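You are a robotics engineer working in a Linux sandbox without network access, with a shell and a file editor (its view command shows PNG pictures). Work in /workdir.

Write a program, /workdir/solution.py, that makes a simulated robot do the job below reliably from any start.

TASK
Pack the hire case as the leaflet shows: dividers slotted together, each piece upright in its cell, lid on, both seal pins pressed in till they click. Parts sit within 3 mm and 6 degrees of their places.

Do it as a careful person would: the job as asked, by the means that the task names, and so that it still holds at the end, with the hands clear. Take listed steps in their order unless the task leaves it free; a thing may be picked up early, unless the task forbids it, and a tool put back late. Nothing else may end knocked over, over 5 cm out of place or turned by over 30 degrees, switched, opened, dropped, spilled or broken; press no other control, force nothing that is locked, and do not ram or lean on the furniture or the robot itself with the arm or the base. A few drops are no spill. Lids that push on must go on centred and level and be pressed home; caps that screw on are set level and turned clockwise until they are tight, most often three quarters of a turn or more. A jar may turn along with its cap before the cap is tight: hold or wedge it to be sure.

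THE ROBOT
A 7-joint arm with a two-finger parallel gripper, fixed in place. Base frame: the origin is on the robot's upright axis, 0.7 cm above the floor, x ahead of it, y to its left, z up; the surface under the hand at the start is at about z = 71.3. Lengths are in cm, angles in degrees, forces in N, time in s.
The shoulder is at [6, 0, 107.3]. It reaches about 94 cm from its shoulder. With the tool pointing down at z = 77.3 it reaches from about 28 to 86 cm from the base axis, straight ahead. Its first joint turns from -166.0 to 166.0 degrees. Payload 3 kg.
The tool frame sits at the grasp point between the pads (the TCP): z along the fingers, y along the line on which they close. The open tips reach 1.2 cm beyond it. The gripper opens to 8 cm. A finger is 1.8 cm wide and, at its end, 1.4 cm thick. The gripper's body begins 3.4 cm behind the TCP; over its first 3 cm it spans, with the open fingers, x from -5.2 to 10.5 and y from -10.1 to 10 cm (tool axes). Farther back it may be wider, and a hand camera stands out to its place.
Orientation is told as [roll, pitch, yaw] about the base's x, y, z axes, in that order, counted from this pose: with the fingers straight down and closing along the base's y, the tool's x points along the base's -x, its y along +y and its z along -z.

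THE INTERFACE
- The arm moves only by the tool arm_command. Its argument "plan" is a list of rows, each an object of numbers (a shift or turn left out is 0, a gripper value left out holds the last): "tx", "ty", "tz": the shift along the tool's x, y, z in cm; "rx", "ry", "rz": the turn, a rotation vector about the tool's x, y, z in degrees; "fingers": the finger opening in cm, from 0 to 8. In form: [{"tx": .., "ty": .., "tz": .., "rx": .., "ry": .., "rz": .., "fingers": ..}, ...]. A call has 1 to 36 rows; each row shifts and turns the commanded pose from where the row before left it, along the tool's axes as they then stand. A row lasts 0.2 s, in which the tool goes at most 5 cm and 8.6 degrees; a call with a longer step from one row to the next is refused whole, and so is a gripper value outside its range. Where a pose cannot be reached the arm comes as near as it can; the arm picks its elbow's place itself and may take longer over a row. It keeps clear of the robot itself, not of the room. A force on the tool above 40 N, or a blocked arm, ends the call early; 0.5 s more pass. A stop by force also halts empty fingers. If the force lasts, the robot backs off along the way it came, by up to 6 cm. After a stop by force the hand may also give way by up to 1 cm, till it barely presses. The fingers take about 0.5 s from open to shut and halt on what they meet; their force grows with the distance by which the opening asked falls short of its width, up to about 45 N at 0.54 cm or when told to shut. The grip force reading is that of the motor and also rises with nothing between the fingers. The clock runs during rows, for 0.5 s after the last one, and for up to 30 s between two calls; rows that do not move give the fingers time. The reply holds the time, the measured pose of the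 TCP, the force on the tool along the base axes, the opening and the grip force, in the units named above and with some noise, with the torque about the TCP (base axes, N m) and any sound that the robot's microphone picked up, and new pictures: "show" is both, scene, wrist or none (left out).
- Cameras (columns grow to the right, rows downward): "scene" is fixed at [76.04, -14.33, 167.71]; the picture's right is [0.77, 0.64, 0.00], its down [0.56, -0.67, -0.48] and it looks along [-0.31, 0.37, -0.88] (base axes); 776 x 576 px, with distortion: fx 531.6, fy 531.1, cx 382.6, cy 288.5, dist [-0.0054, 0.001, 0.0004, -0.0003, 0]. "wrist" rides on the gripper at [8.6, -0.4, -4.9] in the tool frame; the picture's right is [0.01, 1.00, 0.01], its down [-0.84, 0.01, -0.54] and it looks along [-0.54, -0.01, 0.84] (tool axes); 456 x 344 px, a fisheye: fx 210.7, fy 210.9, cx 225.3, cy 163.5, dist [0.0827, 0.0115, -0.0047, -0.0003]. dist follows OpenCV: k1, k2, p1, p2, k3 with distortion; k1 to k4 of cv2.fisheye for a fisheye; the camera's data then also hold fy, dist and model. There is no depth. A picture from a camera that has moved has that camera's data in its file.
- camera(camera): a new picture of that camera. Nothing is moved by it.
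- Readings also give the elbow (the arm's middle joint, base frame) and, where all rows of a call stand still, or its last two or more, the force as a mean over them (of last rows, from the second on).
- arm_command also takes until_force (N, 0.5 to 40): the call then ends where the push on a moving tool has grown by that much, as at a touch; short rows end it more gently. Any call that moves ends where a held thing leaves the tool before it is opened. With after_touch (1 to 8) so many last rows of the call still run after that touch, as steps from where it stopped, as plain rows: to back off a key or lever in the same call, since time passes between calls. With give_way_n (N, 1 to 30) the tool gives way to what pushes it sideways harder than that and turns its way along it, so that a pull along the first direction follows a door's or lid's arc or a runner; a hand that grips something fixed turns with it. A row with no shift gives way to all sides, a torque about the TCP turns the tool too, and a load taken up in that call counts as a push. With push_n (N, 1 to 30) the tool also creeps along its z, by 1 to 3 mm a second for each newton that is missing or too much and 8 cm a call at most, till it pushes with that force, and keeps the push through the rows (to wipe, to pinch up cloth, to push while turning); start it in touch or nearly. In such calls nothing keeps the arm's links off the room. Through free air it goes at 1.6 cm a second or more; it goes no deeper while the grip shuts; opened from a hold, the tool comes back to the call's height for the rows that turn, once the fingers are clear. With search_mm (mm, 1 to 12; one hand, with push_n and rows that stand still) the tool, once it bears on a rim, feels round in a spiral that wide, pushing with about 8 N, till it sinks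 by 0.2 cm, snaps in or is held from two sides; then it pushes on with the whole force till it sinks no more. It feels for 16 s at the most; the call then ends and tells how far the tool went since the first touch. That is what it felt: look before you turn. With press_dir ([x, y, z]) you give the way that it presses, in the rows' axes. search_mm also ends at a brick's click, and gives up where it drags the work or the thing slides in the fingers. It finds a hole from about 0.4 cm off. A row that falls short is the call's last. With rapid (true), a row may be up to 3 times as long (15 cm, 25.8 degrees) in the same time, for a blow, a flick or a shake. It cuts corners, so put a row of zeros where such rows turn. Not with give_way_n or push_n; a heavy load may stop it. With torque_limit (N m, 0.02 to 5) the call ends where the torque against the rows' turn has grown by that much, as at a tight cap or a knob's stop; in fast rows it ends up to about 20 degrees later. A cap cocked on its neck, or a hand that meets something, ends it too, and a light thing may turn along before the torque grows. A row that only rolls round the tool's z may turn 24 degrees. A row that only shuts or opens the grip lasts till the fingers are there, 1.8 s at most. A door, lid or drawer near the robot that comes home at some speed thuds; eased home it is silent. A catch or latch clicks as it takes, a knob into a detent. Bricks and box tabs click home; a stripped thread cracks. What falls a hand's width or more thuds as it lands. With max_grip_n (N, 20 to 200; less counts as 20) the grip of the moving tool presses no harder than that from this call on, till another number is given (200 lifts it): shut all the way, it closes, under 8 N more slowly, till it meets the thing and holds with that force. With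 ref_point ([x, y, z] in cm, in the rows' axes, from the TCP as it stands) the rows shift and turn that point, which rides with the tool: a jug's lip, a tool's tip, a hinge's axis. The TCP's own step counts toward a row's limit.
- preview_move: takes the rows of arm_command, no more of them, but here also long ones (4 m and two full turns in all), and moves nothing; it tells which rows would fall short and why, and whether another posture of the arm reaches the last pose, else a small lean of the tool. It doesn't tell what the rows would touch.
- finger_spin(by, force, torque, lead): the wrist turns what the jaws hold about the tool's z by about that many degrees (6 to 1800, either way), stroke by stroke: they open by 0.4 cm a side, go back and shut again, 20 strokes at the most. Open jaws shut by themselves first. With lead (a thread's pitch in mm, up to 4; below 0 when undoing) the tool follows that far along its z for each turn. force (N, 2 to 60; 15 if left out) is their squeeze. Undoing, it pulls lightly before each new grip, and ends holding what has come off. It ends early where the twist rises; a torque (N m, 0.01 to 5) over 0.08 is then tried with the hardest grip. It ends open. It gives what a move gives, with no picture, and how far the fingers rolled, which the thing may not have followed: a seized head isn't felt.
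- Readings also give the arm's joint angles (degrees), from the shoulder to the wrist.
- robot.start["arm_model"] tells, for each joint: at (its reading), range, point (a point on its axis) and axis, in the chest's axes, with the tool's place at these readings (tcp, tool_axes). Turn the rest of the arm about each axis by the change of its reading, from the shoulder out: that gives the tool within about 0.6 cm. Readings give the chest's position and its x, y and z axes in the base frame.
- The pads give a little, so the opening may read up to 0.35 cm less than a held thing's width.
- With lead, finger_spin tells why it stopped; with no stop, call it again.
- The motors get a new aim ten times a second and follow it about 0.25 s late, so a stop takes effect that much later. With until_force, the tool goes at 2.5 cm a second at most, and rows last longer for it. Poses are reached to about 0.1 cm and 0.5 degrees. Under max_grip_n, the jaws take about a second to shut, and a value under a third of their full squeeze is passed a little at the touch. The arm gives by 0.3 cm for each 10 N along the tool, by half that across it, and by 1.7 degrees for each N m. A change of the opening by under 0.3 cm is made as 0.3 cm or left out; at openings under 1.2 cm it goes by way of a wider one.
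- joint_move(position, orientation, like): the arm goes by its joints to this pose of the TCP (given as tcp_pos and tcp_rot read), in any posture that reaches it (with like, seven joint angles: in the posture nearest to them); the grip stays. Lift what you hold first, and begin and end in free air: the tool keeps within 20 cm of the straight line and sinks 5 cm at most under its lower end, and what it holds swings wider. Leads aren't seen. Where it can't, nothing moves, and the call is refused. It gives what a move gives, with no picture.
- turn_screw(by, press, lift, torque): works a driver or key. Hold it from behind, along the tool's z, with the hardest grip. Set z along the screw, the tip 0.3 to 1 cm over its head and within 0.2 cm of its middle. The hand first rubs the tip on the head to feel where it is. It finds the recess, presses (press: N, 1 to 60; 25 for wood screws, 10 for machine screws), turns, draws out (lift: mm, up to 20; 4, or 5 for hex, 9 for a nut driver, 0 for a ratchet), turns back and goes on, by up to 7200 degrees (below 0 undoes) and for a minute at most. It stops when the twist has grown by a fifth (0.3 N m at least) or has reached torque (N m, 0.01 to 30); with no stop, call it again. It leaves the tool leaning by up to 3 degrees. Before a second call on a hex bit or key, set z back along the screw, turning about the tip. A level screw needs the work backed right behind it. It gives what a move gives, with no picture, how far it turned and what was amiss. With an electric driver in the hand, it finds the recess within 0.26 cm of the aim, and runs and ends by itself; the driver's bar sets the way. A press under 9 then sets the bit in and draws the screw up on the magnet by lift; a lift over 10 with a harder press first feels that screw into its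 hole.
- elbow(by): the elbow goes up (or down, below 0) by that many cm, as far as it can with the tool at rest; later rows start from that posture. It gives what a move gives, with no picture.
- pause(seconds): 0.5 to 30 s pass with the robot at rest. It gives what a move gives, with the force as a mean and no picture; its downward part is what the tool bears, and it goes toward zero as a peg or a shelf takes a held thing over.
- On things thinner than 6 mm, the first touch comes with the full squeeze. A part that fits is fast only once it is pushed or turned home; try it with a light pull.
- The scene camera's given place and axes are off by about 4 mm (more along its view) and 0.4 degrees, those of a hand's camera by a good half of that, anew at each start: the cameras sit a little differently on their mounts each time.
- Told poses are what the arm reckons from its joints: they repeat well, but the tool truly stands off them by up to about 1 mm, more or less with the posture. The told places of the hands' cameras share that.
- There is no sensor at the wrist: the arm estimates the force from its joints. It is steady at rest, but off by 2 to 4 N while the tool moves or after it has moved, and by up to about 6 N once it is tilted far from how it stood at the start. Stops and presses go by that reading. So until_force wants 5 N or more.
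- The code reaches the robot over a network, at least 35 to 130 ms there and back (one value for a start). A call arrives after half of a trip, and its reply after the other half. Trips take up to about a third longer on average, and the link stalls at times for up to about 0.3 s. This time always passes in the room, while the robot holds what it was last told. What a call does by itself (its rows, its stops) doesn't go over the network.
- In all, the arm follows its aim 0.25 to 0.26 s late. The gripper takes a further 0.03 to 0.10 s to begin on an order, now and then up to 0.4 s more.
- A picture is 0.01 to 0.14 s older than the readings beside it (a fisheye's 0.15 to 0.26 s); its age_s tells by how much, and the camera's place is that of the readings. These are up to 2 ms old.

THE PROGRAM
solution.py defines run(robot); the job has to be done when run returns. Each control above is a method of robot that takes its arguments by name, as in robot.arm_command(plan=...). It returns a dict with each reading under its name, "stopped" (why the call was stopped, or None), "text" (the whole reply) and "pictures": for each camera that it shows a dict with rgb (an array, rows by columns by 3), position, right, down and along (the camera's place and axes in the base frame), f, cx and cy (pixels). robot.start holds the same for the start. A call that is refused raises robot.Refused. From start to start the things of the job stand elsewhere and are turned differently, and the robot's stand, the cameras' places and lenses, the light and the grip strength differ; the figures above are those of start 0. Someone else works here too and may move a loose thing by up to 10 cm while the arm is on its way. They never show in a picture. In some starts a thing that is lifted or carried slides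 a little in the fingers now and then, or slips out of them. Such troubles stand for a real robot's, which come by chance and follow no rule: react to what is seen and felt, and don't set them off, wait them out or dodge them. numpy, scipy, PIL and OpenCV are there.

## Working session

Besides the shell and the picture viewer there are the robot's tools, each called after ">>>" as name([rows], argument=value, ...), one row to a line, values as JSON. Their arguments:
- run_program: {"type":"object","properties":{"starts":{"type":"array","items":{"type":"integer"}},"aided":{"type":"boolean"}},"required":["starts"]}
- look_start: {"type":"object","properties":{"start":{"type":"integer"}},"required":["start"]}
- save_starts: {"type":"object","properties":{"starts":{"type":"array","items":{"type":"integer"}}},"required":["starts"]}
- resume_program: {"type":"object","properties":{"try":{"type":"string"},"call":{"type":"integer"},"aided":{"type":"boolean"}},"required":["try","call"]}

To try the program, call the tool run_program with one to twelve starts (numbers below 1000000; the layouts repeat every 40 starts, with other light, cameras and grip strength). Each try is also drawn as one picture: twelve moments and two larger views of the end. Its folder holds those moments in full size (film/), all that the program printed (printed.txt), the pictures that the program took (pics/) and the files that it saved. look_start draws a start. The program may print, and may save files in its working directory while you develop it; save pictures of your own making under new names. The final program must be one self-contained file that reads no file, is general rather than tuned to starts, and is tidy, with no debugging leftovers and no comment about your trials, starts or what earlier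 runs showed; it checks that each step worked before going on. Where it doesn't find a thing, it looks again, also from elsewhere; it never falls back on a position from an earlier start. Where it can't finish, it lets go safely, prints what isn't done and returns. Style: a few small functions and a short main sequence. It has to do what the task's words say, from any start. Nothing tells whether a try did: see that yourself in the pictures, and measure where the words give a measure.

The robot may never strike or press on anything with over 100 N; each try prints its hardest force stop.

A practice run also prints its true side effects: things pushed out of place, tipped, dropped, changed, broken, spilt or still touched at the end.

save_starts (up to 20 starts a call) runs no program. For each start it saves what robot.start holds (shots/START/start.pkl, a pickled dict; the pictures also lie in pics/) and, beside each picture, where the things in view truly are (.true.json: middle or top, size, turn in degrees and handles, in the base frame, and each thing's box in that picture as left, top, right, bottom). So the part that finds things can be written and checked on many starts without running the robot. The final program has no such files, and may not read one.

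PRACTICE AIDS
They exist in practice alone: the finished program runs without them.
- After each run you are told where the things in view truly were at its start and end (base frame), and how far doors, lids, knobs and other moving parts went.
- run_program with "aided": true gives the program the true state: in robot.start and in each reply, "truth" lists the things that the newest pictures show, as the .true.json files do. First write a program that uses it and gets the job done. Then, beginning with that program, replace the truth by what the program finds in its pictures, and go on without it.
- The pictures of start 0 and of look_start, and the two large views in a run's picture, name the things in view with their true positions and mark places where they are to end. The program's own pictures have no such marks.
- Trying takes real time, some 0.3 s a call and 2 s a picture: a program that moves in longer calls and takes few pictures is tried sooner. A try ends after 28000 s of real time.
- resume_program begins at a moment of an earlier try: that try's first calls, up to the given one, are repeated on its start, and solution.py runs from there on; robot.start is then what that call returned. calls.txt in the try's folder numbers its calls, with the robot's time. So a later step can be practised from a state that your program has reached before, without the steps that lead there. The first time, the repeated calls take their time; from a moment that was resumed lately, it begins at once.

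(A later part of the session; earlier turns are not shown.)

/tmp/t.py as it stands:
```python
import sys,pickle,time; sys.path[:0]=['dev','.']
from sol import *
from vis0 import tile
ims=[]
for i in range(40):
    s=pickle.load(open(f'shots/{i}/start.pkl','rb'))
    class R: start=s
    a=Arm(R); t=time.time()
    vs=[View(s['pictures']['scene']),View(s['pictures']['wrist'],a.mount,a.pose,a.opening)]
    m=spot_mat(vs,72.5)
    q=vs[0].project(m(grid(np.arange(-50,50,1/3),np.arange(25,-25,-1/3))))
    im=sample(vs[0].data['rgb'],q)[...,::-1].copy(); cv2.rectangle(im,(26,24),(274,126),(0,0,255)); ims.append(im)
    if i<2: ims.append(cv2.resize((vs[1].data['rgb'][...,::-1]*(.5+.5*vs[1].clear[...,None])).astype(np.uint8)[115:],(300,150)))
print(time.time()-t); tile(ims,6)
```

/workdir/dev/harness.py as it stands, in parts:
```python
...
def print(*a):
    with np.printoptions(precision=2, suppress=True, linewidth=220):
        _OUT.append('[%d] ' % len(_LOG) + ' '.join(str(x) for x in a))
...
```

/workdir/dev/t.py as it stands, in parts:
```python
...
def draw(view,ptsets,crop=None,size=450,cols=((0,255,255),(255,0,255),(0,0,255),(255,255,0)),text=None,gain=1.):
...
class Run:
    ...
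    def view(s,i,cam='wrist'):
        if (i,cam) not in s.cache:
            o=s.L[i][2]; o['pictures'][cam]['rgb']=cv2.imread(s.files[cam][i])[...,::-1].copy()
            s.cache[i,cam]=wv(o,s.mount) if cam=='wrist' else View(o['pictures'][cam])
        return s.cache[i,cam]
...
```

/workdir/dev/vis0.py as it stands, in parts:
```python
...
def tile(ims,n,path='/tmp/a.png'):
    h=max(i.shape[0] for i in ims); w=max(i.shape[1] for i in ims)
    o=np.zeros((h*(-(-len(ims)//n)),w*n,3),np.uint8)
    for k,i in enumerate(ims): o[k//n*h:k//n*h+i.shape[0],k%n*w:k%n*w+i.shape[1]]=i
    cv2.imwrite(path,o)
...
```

```bash
cd /workdir; f=runs/014_start0/out.txt; grep "floor\|TROUBLE\|caught\|track" $f | cut -c1-150; sed -n '5,24p' $f | grep "seen\|down" | cut -c1-80; echo; awk '/\] cups/{p=1} /\] lid/{p=0} p&&/seen/{printf "%s ", $0}' $f | sed 's/ *seen//g'; echo; sed -n '/\] lid /,$p' $f | cut -c1-150; echo ---4;  sed -n '/\] lid /,$p' runs/014_start4/out.txt | cut -c1-150 | head -17; echo ---5; grep -n "TROUBLE" runs/014_start5/out.txt | head -3; grep -B17 -m1 "doesn't stay" runs/014_start5/out.txt | cut -c1-130; echo ---6; grep "store" runs/014_start6/out.txt | head -2 | cut -c1-400
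```

```text
[15] floor [0.   0.   0.05] [0.1, 0.1, 2.8]
[377] TROUBLE the pin doesn't go into its hole
[35]   down [ 0.1   0.   -0.03] [0.   0.   0.01] 0.29
[39]   seen [-0.02 -0.03 -0.04] [ 0.   -0.25 -0.02] 0.95
[55]   down [0.09 0.05 1.4 ] [-0.    0.1   0.03] 0.14
[59]   seen [-0.08  0.03 -0.03] [ 0.   -0.12 -0.03] 0.94
[75]   down [ 0.07  0.01 -0.05] [-0.1   0.1  -0.28] 0.29
[79]   seen [-0.03 -0.07 -0.03] [-0.   -0.1  -0.02] 1.0
[95]   down [ 0.01 -0.02  1.51] [-0.1   0.2  -0.26] 0.2
[99]   seen [ 0.03 -0.11 -0.03] [-0.   -0.11  0.13] 1.0
[115]   down [-0.02  0.04  0.  ] [ 0.    0.1  -0.38] 0.29
[119]   seen [ 0.02 -0.04 -0.01] [-0.   -0.12 -0.11] 1.0
[136]   down [ 0.    0.03 -0.04] [-0.    0.   -0.38] 4.29
[139]   seen [-0.   -0.08] 0.99

[139] [-0.   -0.08] 0.99 [153] [0.13 0.02] 0.93 [167] [-0.01 -0.04] 0.98 [181] [0.03 0.05] 0.96 [195] [ 0.1  -0.21] 0.92 [206] [0.07 0.05] 0.88 [220] [ 0.09 -0.04] 0.92 [234] [0.06 0.05] 0.98 [248] [0.18 0.01] 0.88 [259] [0.08 0.  ] 0.98 [273] [-0.03 -0.06] 0.95 [287] [-0.04 -0.01] 0.88 [301] [ 0.32 -0.34] 0.79 [312] [-0.04  0.07] 0.97 [326] [-0.04  0.09] 0.96 
[330] lid [-27.8    2.67  -0.18] 4 0.6 0.88
[345]   down [-0.06 -0.08 -0.07] [ 0.1   0.22 -0.07] 1.3
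[349]   lid on [ 0.08  0.09 -0.08] [0.81 0.06 0.05] 0.88
[352] pin [  7.18 -14.33   0.96] 35 90 0.99
[353]   grasp [ 0.6  -0.22 -0.23] [ 27.23  37.04  73.5   37.77   9.19 -11.86] 3.8 1.6 2.8
[362]   down [-0.04  0.01 -0.04] [-0.47  0.03  0.1 ] 3.68
[367] pin [28.94 -5.93  0.96] -179 90 1.0
[368]   relook [ 0.   -0.08 -0.  ] [0.35 0.   0.  ] 1.0
[374]   in hand [-0.17 -0.03  0.05] [-0.18  2.34 -0.  ] 1.0 [ 56.79  50.46  77.66 -86.82 -39.84  -2.21]
[377]   down [-0.02 -0.03  1.28] [-0.08 -0.1  -0.1 ] 1.88
[377] TROUBLE the pin doesn't go into its hole
[381]   down [-0.   -0.   -0.05] [-0.27  0.2  -0.26] 1.88
[385]   seen [ 0.01 -0.28  0.27] 0.07
[389] pin [29.   -5.92  0.96] -179 90 1.0
[390]   grasp [0.5 0.  0.6] [  8.02  54.58  73.4  128.02   0.    -0.  ] 2.0 1.6 0.0
[399]   down [-0.03  0.04 -0.11] [-0.37 -0.    0.1 ] 1.86
[403] pin [29.03 -5.73  0.96] 180 90 1.0
[404]   relook [ 0.   -0.08 -0.04] [0.04 0.   0.  ] 1.0
[410]   in hand [-0.16 -0.03  0.05] [-0.09  1.94 -0.  ] 0.94 [ 56.81  50.46  77.65 -86.85 -40.24  -2.22]
[413]   down [ 0.05 -0.03  0.5 ] [-0.   -0.2  -0.07] 1.88
[416]   seen [ 0.09 -0.06  0.65] 1.0
[420]   pressed [ 0.1  -0.04 -0.05] snap stopped in row 18: the force on the tool changed by as much as was asked; the commanded pose now lies on the 
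[425] pin [ 12.1  -17.74   0.96] 154 89 1.0
[426]   grasp [0.6  0.   0.61] [18.5  35.84 73.51 90.61 15.    0.16] 2.0 1.6 0.8
[435]   down [-0.03  0.02  0.01] [-0.57  0.13 -0.11] 1.86
[439] pin [28.94 -5.74  0.96] 180 90 1.0
[440]   relook [ 0.   -0.06  0.  ] [0.46 0.   0.  ] 1.0
[446]   in hand [-0.15 -0.02 -0.01] [-0.11  1.94  0.  ] 0.97 [ 23.78  53.15  77.69 111.18  37.58  14.56]
[449]   down [ 0.04 -0.02  0.72] [-0.15  0.4  -0.24] 1.88
[452]   seen [ 0.07 -0.03  0.78] 1.0
[456]   pressed [-0.04 -0.08 -0.02] snap stopped in row 19: the force on the tool changed by as much as was asked; the commanded pose now lies on the 
[458] DONE
cpu 18 calls 458 pics 115
---4
[297] lid [-31.72   8.47  -0.18] -87 0.5 0.84
[312]   down [ 0.01 -0.02 -0.07] [ 0.    0.07 -0.12] 1.3
[316]   lid on [ 0.05  0.01 -0.11] [-1.09  0.16 -0.02] 0.86
[319] pin [ 10.51 -23.86   0.37] -164 90 0.94
[320]   grasp [0.5 0.  0.6] [ 39.24  39.99  73.42 113.14   0.    -0.  ] 2.0 1.6 0.0
[329]   down [-0.1  -0.03  0.01] [-0.12  0.1   0.1 ] 1.9
[333] pin [29.21 -6.16  0.97] 180 90 0.98
[334]   relook [ 0.   -0.04 -0.04] [0.49 0.   0.  ] 0.98
[340]   in hand [-0.32 -0.05 -0.02] [-0.44  1.95 -0.  ] 0.91 [ 63.87  66.47  78.28 -92.15 -40.07   1.5 ]
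[343]   down [-0.07  0.02  0.52] [ 0.    0.2  -0.22] 1.9
[346]   seen [0.11 0.04 0.74] 1.0
[350]   pressed [-0.12 -0.02 -0.04] snap stopped in row 19: the force on the tool changed by as much as was asked; the commanded pose now lies on the 
[357] pin [ 4.82 18.92  0.37] 24 90 0.55
[357] TROUBLE the hand has no room
[359]   seen [-0.27  0.04  1.25] 0.05
[365] pin [ 4.82 18.93  0.37] 23 90 0.61
[365] TROUBLE the hand has no room
---5
19:[104] TROUBLE the divider doesn't go in
31:[160] TROUBLE the divider doesn't go in
41:[196] TROUBLE the divider doesn't go in
[343] votive glass [39.78 11.87 -0.6 ] 0 grasp [ 83.  25.   6. -14.] 2.6 relook [-0.02  0.32] 0.34
[343] TROUBLE the votive glass has moved
[345]   seen [0.01 0.49] 0.24
[351] cups [('sa', 28.1, -18.0, 0, 0.73), ('sa', 39.5, -14.6, 0, 0.71), ('sa', 35.8, 1.2, 0, 0.66), ('sa', 35.6, -6.6, 0, 0.66), (
[353] votive glass [39.43 11.55  0.  ] 0 grasp [ 83.  40.  10. -11.] 2.6 relook [ 0.06 -0.08] 0.55
[362]   down [-0.01  0.34  0.1 ] [1.92 0.32 0.19] 4.46
[365]   seen [-0.06  0.44] 0.98
[373]   down [ 0.1  -0.41  0.03] [-1.7  -1.    0.23] 4.46
[376]   seen [0.12 0.16] 0.97
[384]   down [0.43 0.12 0.02] [ 1.1  -1.5   0.32] 4.45
[387]   track [-0.13  0.18  0.  ] 0.27 0.77
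[387]   seen [0.37 0.14] 0.99
[395]   down [0.45 0.1  0.05] [ 1.3  -1.7   0.46] 4.45
[398]   seen [0.26 0.31] 0.97
[406]   down [0.35 0.14 0.03] [ 1.31 -1.6   0.52] 4.45
[409]   seen [0.2  0.24] 0.95
[417]   down [0.37 0.05 0.06] [ 1.1  -1.6   0.29] 4.45
[419] TROUBLE the votive glass doesn't stay in the middle of its cell
---6
[19] store [-29.5    2.67  -0.17] [(23.4, array([-31.33,  -9.45]), np.float64(0.98)), (23.4, array([-31.32, -12.12]), np.float64(0.95)), (17.4, array([-31.3 , -14.78]), np.float64(1.0)), (17.4, array([-31.3 , -17.45]), np.float64(1.0))]
[102] store [-29.45   2.87  -0.18] []
```

View /workdir/runs/014_start0/film.png

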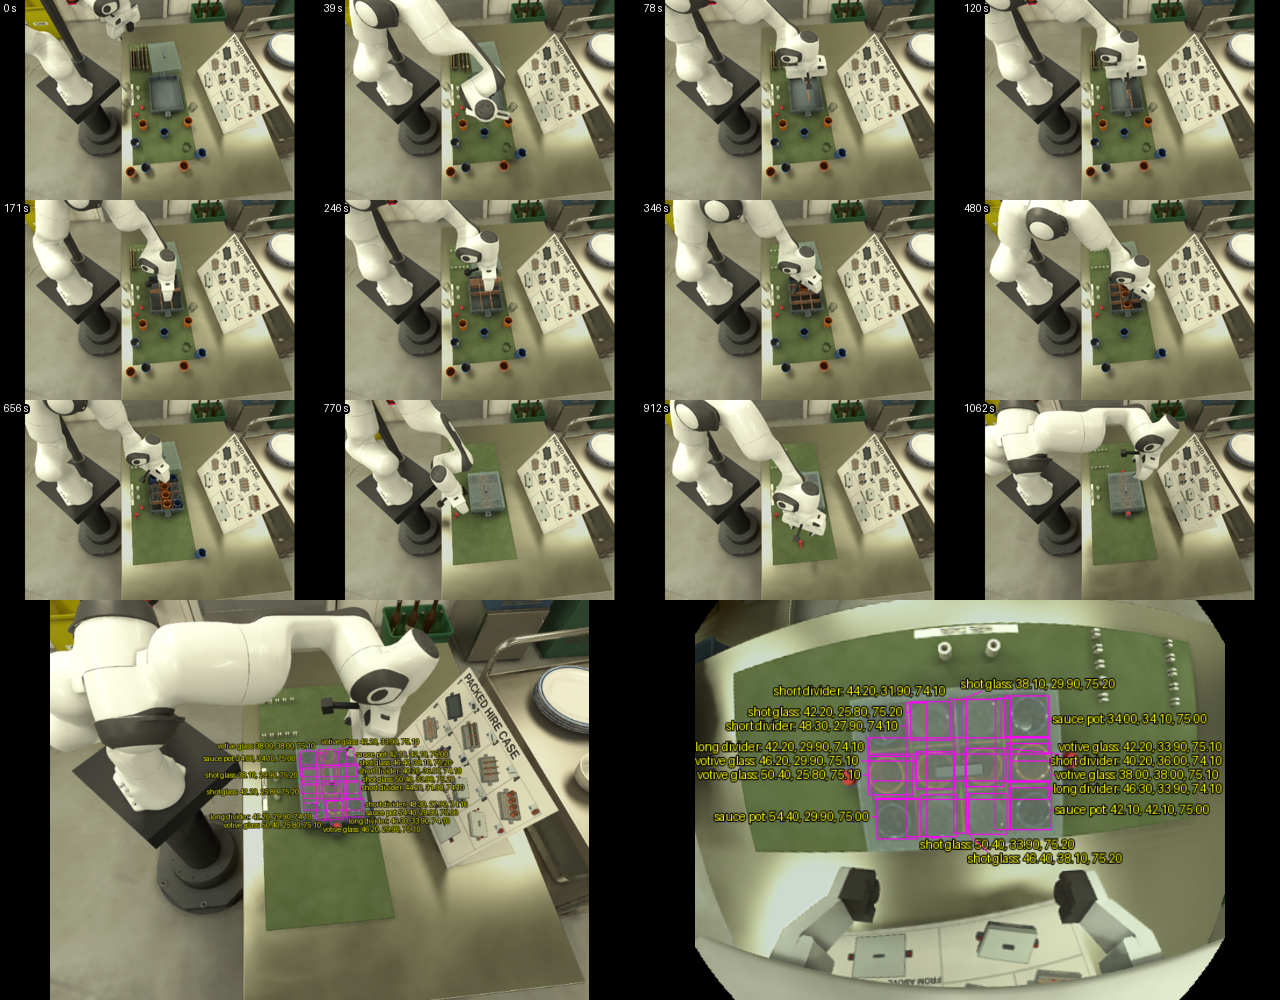

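```bash
cd /workdir && sed -n '4,62p' runs/014_start5/out.txt | cut -c1-130; python3 - <<'E'
exec(open('dev/t.py').read())
r=Run('014_start5'); 
print([l[2]['stopped'] for l in r.L if l[2].get('stopped')][0])
r=Run('014_start0')
for i in range(0,len(r.L),28):
    o=r.L[i][2]
    if 'elbow' in o: print(i,np.round(o['joint angles']).astype(int),round(o['elbow'][2]),end=' | ')
print(r.L[0][2]['arm_model'])
r=Run('014_start6'); ims=[draw(r.view(i),[],None,600,text=i) for i in r.idx if 99<=i<=101]
r=Run('014_start4'); ims+=[draw(r.view(i),[],None,600,text=i) for i in r.idx if 354<=i<=356]
tile(ims,3)
E
head -1 runs/014_start4/out.txt
```

```text
[19] store [-28.79   2.76  -0.11] [(23.4, array([-30.57, -11.7 ]), np.float64(0.97)), (23.4, array([-30.58,  -9.1 ]), np.float64(0
[21] divider 23.4 grasp [-1.54  0.    3.26] 0.75 relook [0.03 0.02 0.  ] 0.98
[35]   down [ 0.01 -0.02 -0.02] [ 0.1 -0.  -0. ] 0.29
[39]   seen [-0.08 -0.04 -0.02] [-0.   -0.19  0.19] 0.96
[41] divider 23.4 grasp [9.04 0.   3.26] 1.6 relook [-0.04 -0.02  0.  ] 0.98
[55]   down [-0.02  0.04 -0.02] [ 0.1  -0.1   0.09] 0.29
[59]   seen [-0.02 -0.   -0.01] [-0.   -0.13  0.23] 0.96
[61] divider 17.4 grasp [6.33 0.   3.26] 1.6 relook [-0.07 -0.03  0.  ] 0.97
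[75]   down [-0.05 -0.02 -0.03] [-0.    0.1   0.08] 0.29
[79]   seen [-0.01 -0.03  0.04] [-0.   -0.1   0.39] 1.0
[81] divider 17.4 grasp [0.   0.   3.26] 1.0 relook [ 0.25 -0.09  0.  ] 0.94
[91]   caught [-0.22 -0.02  4.57]
[92]   caught [-0.01 -0.    4.5 ]
[95]   down [ 0.02 -0.06  2.96] [ 0.   -0.3   0.21] 0.29
[104]   down [ 0.   -0.02  2.9 ] [-0.2  -0.    0.11] 0.29
[104] TROUBLE the divider doesn't go in
[107]   down [ 0.02 -0.05  0.98] [-0.1   0.1   0.26] 0.29
[112]   seen [-0.02 -0.07  1.09] [ 0.   -0.64 -0.86] 0.22
[115] store [-28.76   2.82  -0.17] [(17.4, array([-28.1 , -19.88]), np.float64(0.57)), (17.4, array([-30.57, -16.9 ]), np.float64(
[117] divider 17.4 grasp [0.   0.   3.26] 1.0 relook [-0.07 -0.01  0.  ] 1.0
[131]   down [-0.13 -0.13 -0.03] [-0.    0.1   0.09] 0.29
[135]   seen [ 0.07  0.1  -0.  ] [ 0.   -0.07  0.38] 1.0
[137] divider 17.4 grasp [0.   0.   3.26] 1.6 relook [-0.3  -0.03  0.  ] 0.95
[147]   caught [-0.24 -0.02  4.42]
[148]   caught [ 0.01 -0.03  4.42]
[151]   down [-0.01  0.    2.45] [-0.1  -0.2   0.08] 0.29
[160]   down [-0.04  0.03  2.47] [ 0.2  -0.1   0.33] 0.29
[160] TROUBLE the divider doesn't go in
[163]   down [-0.07 -0.07  1.3 ] [ 0.1  -0.1   0.12] 0.29
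[168]   seen [-0.02  0.27  1.09] [ 0.   -1.88  0.14] 0.2
[171] store [-28.74   2.96  -0.16] [(17.4, array([-27.67, -19.96]), np.float64(0.52))]
[173] divider 17.4 grasp [0.   0.   3.26] 1.6 relook [0.   0.01 0.  ] 0.92
[183]   caught [-0.34 -0.    4.58]
[184]   caught [-0.16  0.01  4.48]
[185]   caught [-0.08  0.01  4.25]
[187]   down [-0.32 -0.    2.5 ] [-0.    1.9   0.28] 0.29
[196]   down [-0.35  0.04  2.4 ] [0.1  1.6  0.33] 0.29
[196] TROUBLE the divider doesn't go in
[199]   down [0.01 0.25 1.48] [1.9  0.3  0.23] 0.29
[204]   seen [-0.06 -0.18  1.13] [ 0.   -2.42 -0.52] 0.2
[207] store [-28.76   2.88  -0.16] [(17.4, array([-25.83, -19.98]), np.float64(0.79))]
[209] divider 17.4 grasp [0.   0.   3.26] 1.6 relook [ 0.03 -0.02  0.  ] 1.0
[223]   down [-0.38  0.03  3.69] [-0.01  2.3   0.27] 0.29
[231]   caught [-0.25  0.06  3.67]
[232]   down [-0.29  0.07  3.62] [0.19 2.2  0.31] 0.29
[232] TROUBLE the divider doesn't go in
[235]   down [0.14 0.3  1.41] [2.1  0.2  0.04] 0.29
[240]   seen [-0.03 -0.15  1.13] [ 0.   -0.81  0.04] 0.23
[243] store [-28.77   2.92  -0.16] [(17.4, array([-25.72, -19.66]), np.float64(0.54))]
[245] divider 17.4 grasp [0.   0.   3.26] 1.6 relook [-0.42 -0.08  0.  ] 0.97
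[259]   down [-0.32 -0.02  0.77] [-0.2   2.2   0.08] 0.29
[263]   seen [ 0.03 -0.03 -0.04] [ 0.   -0.   -0.21] 1.0
[269] cups [('sa', 28.1, -18.0, 0, 0.71), ('sa', 39.5, -14.6, 0, 0.69), ('vo', 28.8, -3.5, 0, 0.66), ('sa', 35.8, 1.2, 0, 0.65), (
[271] votive glass [26.51 10.76  0.  ] 0 grasp [77. 47.  0. -0.] 2.6 relook [-0.05 -0.  ] 0.52
[280]   down [0.3  0.16 0.01] [ 0.99 -1.71  0.26] 4.5
[283]   seen [-0.    0.14] 0.93
[285] votive glass [ -5.89 -20.74   0.  ] 0 grasp [43. 47.  0. -0.] 2.6 relook [-0.19  0.05] 0.65
[289] TROUBLE the hand has no room
[292]   down [0.33 0.13 0.  ] [ 1.07 -1.68  0.35] 4.42
stopped in row 7: the force on the tool changed by as much as was asked; the commanded pose now lies on the row's line, as far along as the tool got
0 [ 76 -26   1 158   0  48  77] 139 | 28 [  49   21   -7  132   14   28 -104] 134 | 56 [  58   21  -18  141   19   20 -111] 134 | 84 [ 90  25   1 144  -2  11 -41] 132 | 112 [ 51  26 -16 135  19  22 -25] 132 | 140 [ 34   6 -21 152   5  23 -51] 138 | 168 [ 16  44 -14  88  13  49 -63] 124 | 196 [ 43  26   0 126   0  28 -46] 132 | 224 [ 32  12 -16 166 -64   6   6] 137 | 252 [ 42  21  -6 146   7  13 -60] 134 | 280 [ 37  23  -5 123   4  34 -61] 133 | 308 [ 50  20   0 147  -2  13 -38] 134 | 336 [ 67  33   2 122  -3  25 -67] 129 | 364 [ 41  36 -38 109  30  59  -1] 129 | 392 [  22   38  -11  123   20   21 -142] 127 | 420 [ 72  20 -14 136  12  25 -87] 134 | 448 [ 129  -83 -111  111  -46   64  -95] 108 | {'at': [76.1, -26.19, 0.92, 157.81, 0.54, 48.36, 76.56], 'range': [[-164.0, 164.0], [-99.0, 99.0], [-164.0, 164.0], [6.0, 174.0], [-164.0, 164.0], [-33.0, 179.0], [-209.0, 119.0]], 'point': [[6.0, 0.0, 0.0], [6.0, 0.0, 0.0], [2.65, -13.54, 28.36], [4.3, -6.32, 32.0], [12.17, 26.95, 12.65], [12.17, 26.95, 12.65], [14.21, 35.51, 1.96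]], 'axis': [[0.0, 0.0, 1.0], [-0.9707, 0.2403, 0.0], [-0.1061, -0.4284, 0.8973], [-0.974, 0.2263, -0.0071], [0.1737, 0.727, -0.6643], [-0.9726, 0.2325, 0.0], [0.0, 0.0002, -1.0]], 'slides': [False, False, False, False, False, False, False], 'tcp': [14.22, 35.51, -8.04], 'tool_axes': [[-1.0, 0.0001, 0.0], [0.0001, 1.0, 0.0002], [0.0, 0.0002, -1.0]]}
[9] case [46.26 49.75 72.63] 0.973826428512568 0.8795811518324608 [-0.1   0.17  0.49  0.44 -0.   -0.  ] leaflet [ 2.73 20.   -1.23]
```

View /tmp/a.png

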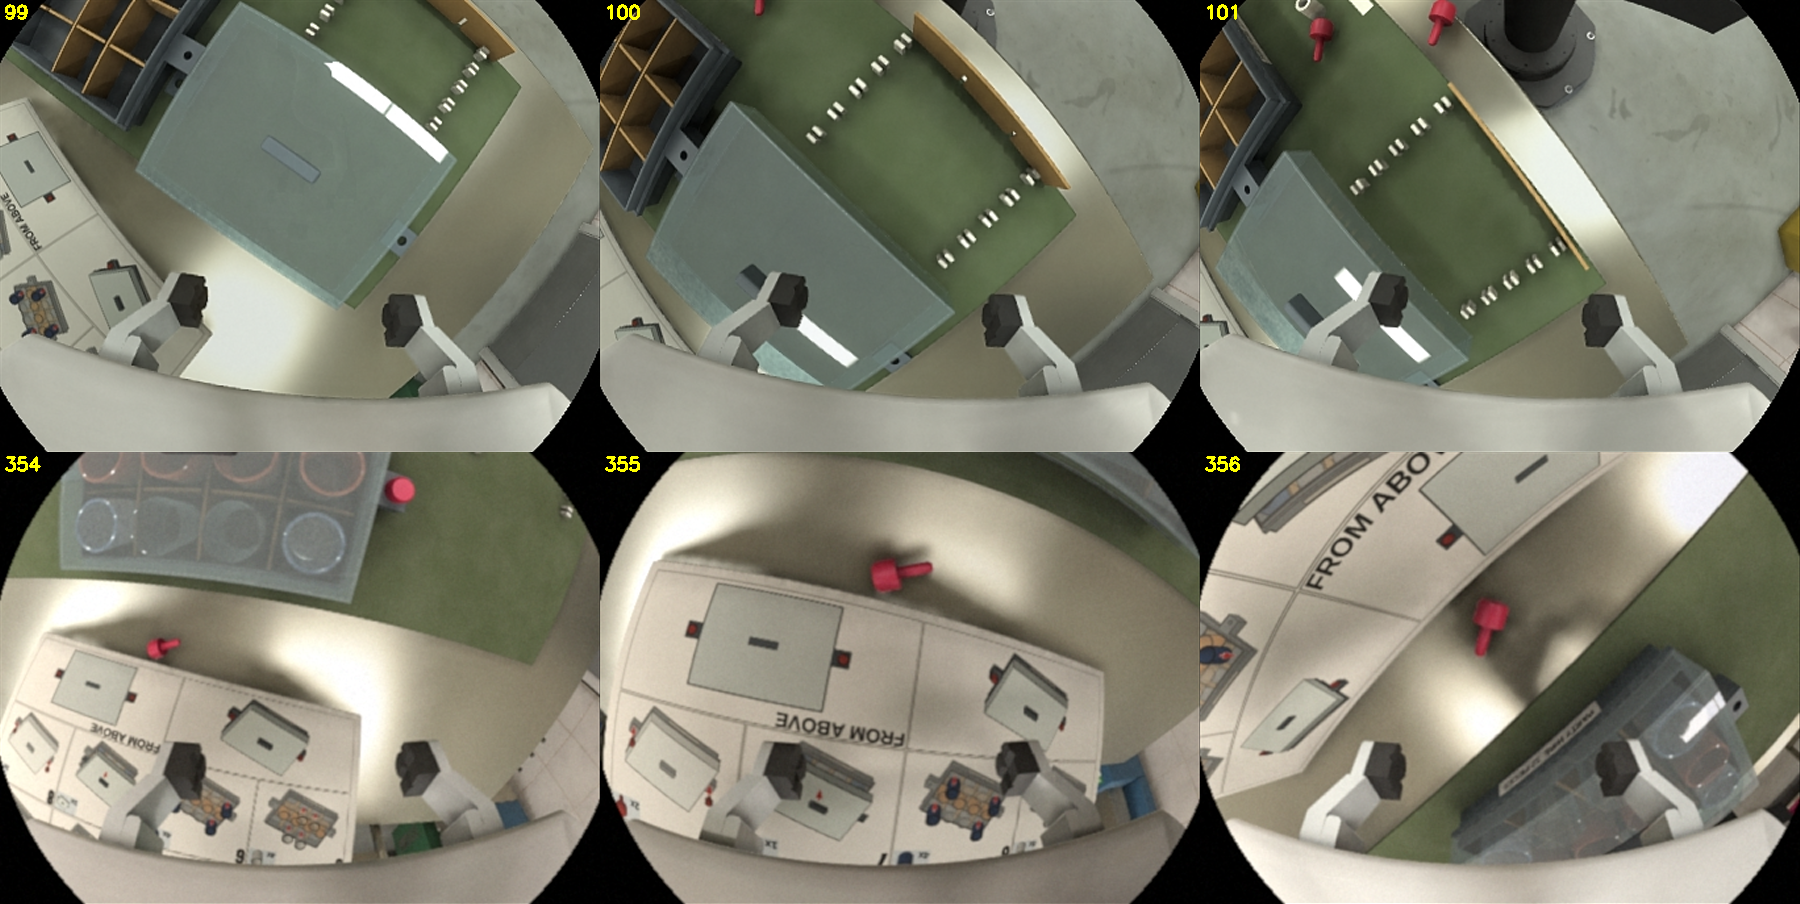

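```bash
cd /workdir && wc src/*.py && ls runs | tail -30
```

```text
  351  1649 13572 src/a_base.py
  141   772  6061 src/a_fit.py
  118   699  5195 src/b_case.py
  136   829  6096 src/c_cups.py
  143   824  6398 src/d_parts.py
  195  1164  9498 src/e_bench.py
   47   325  2758 src/f_case.py
   96   657  5039 src/g_dividers.py
   91   533  4507 src/h_cups.py
   59   337  2829 src/i_lid.py
  119   763  5936 src/j_pins.py
   31    95   950 src/z_main.py
 1527  8647 68839 total
003_start5
004_start0
005_start0
006_start0
007_start0
008_start0
009_start0
010_start0
010_start1
010_start2
010_start3
010_start4
010_start5
010_start6
010_start7
011_start1
011_start2
012_start0
012_start1
012_start3
012_start4
013_start0
014_start0
014_start4
014_start5
014_start6
```

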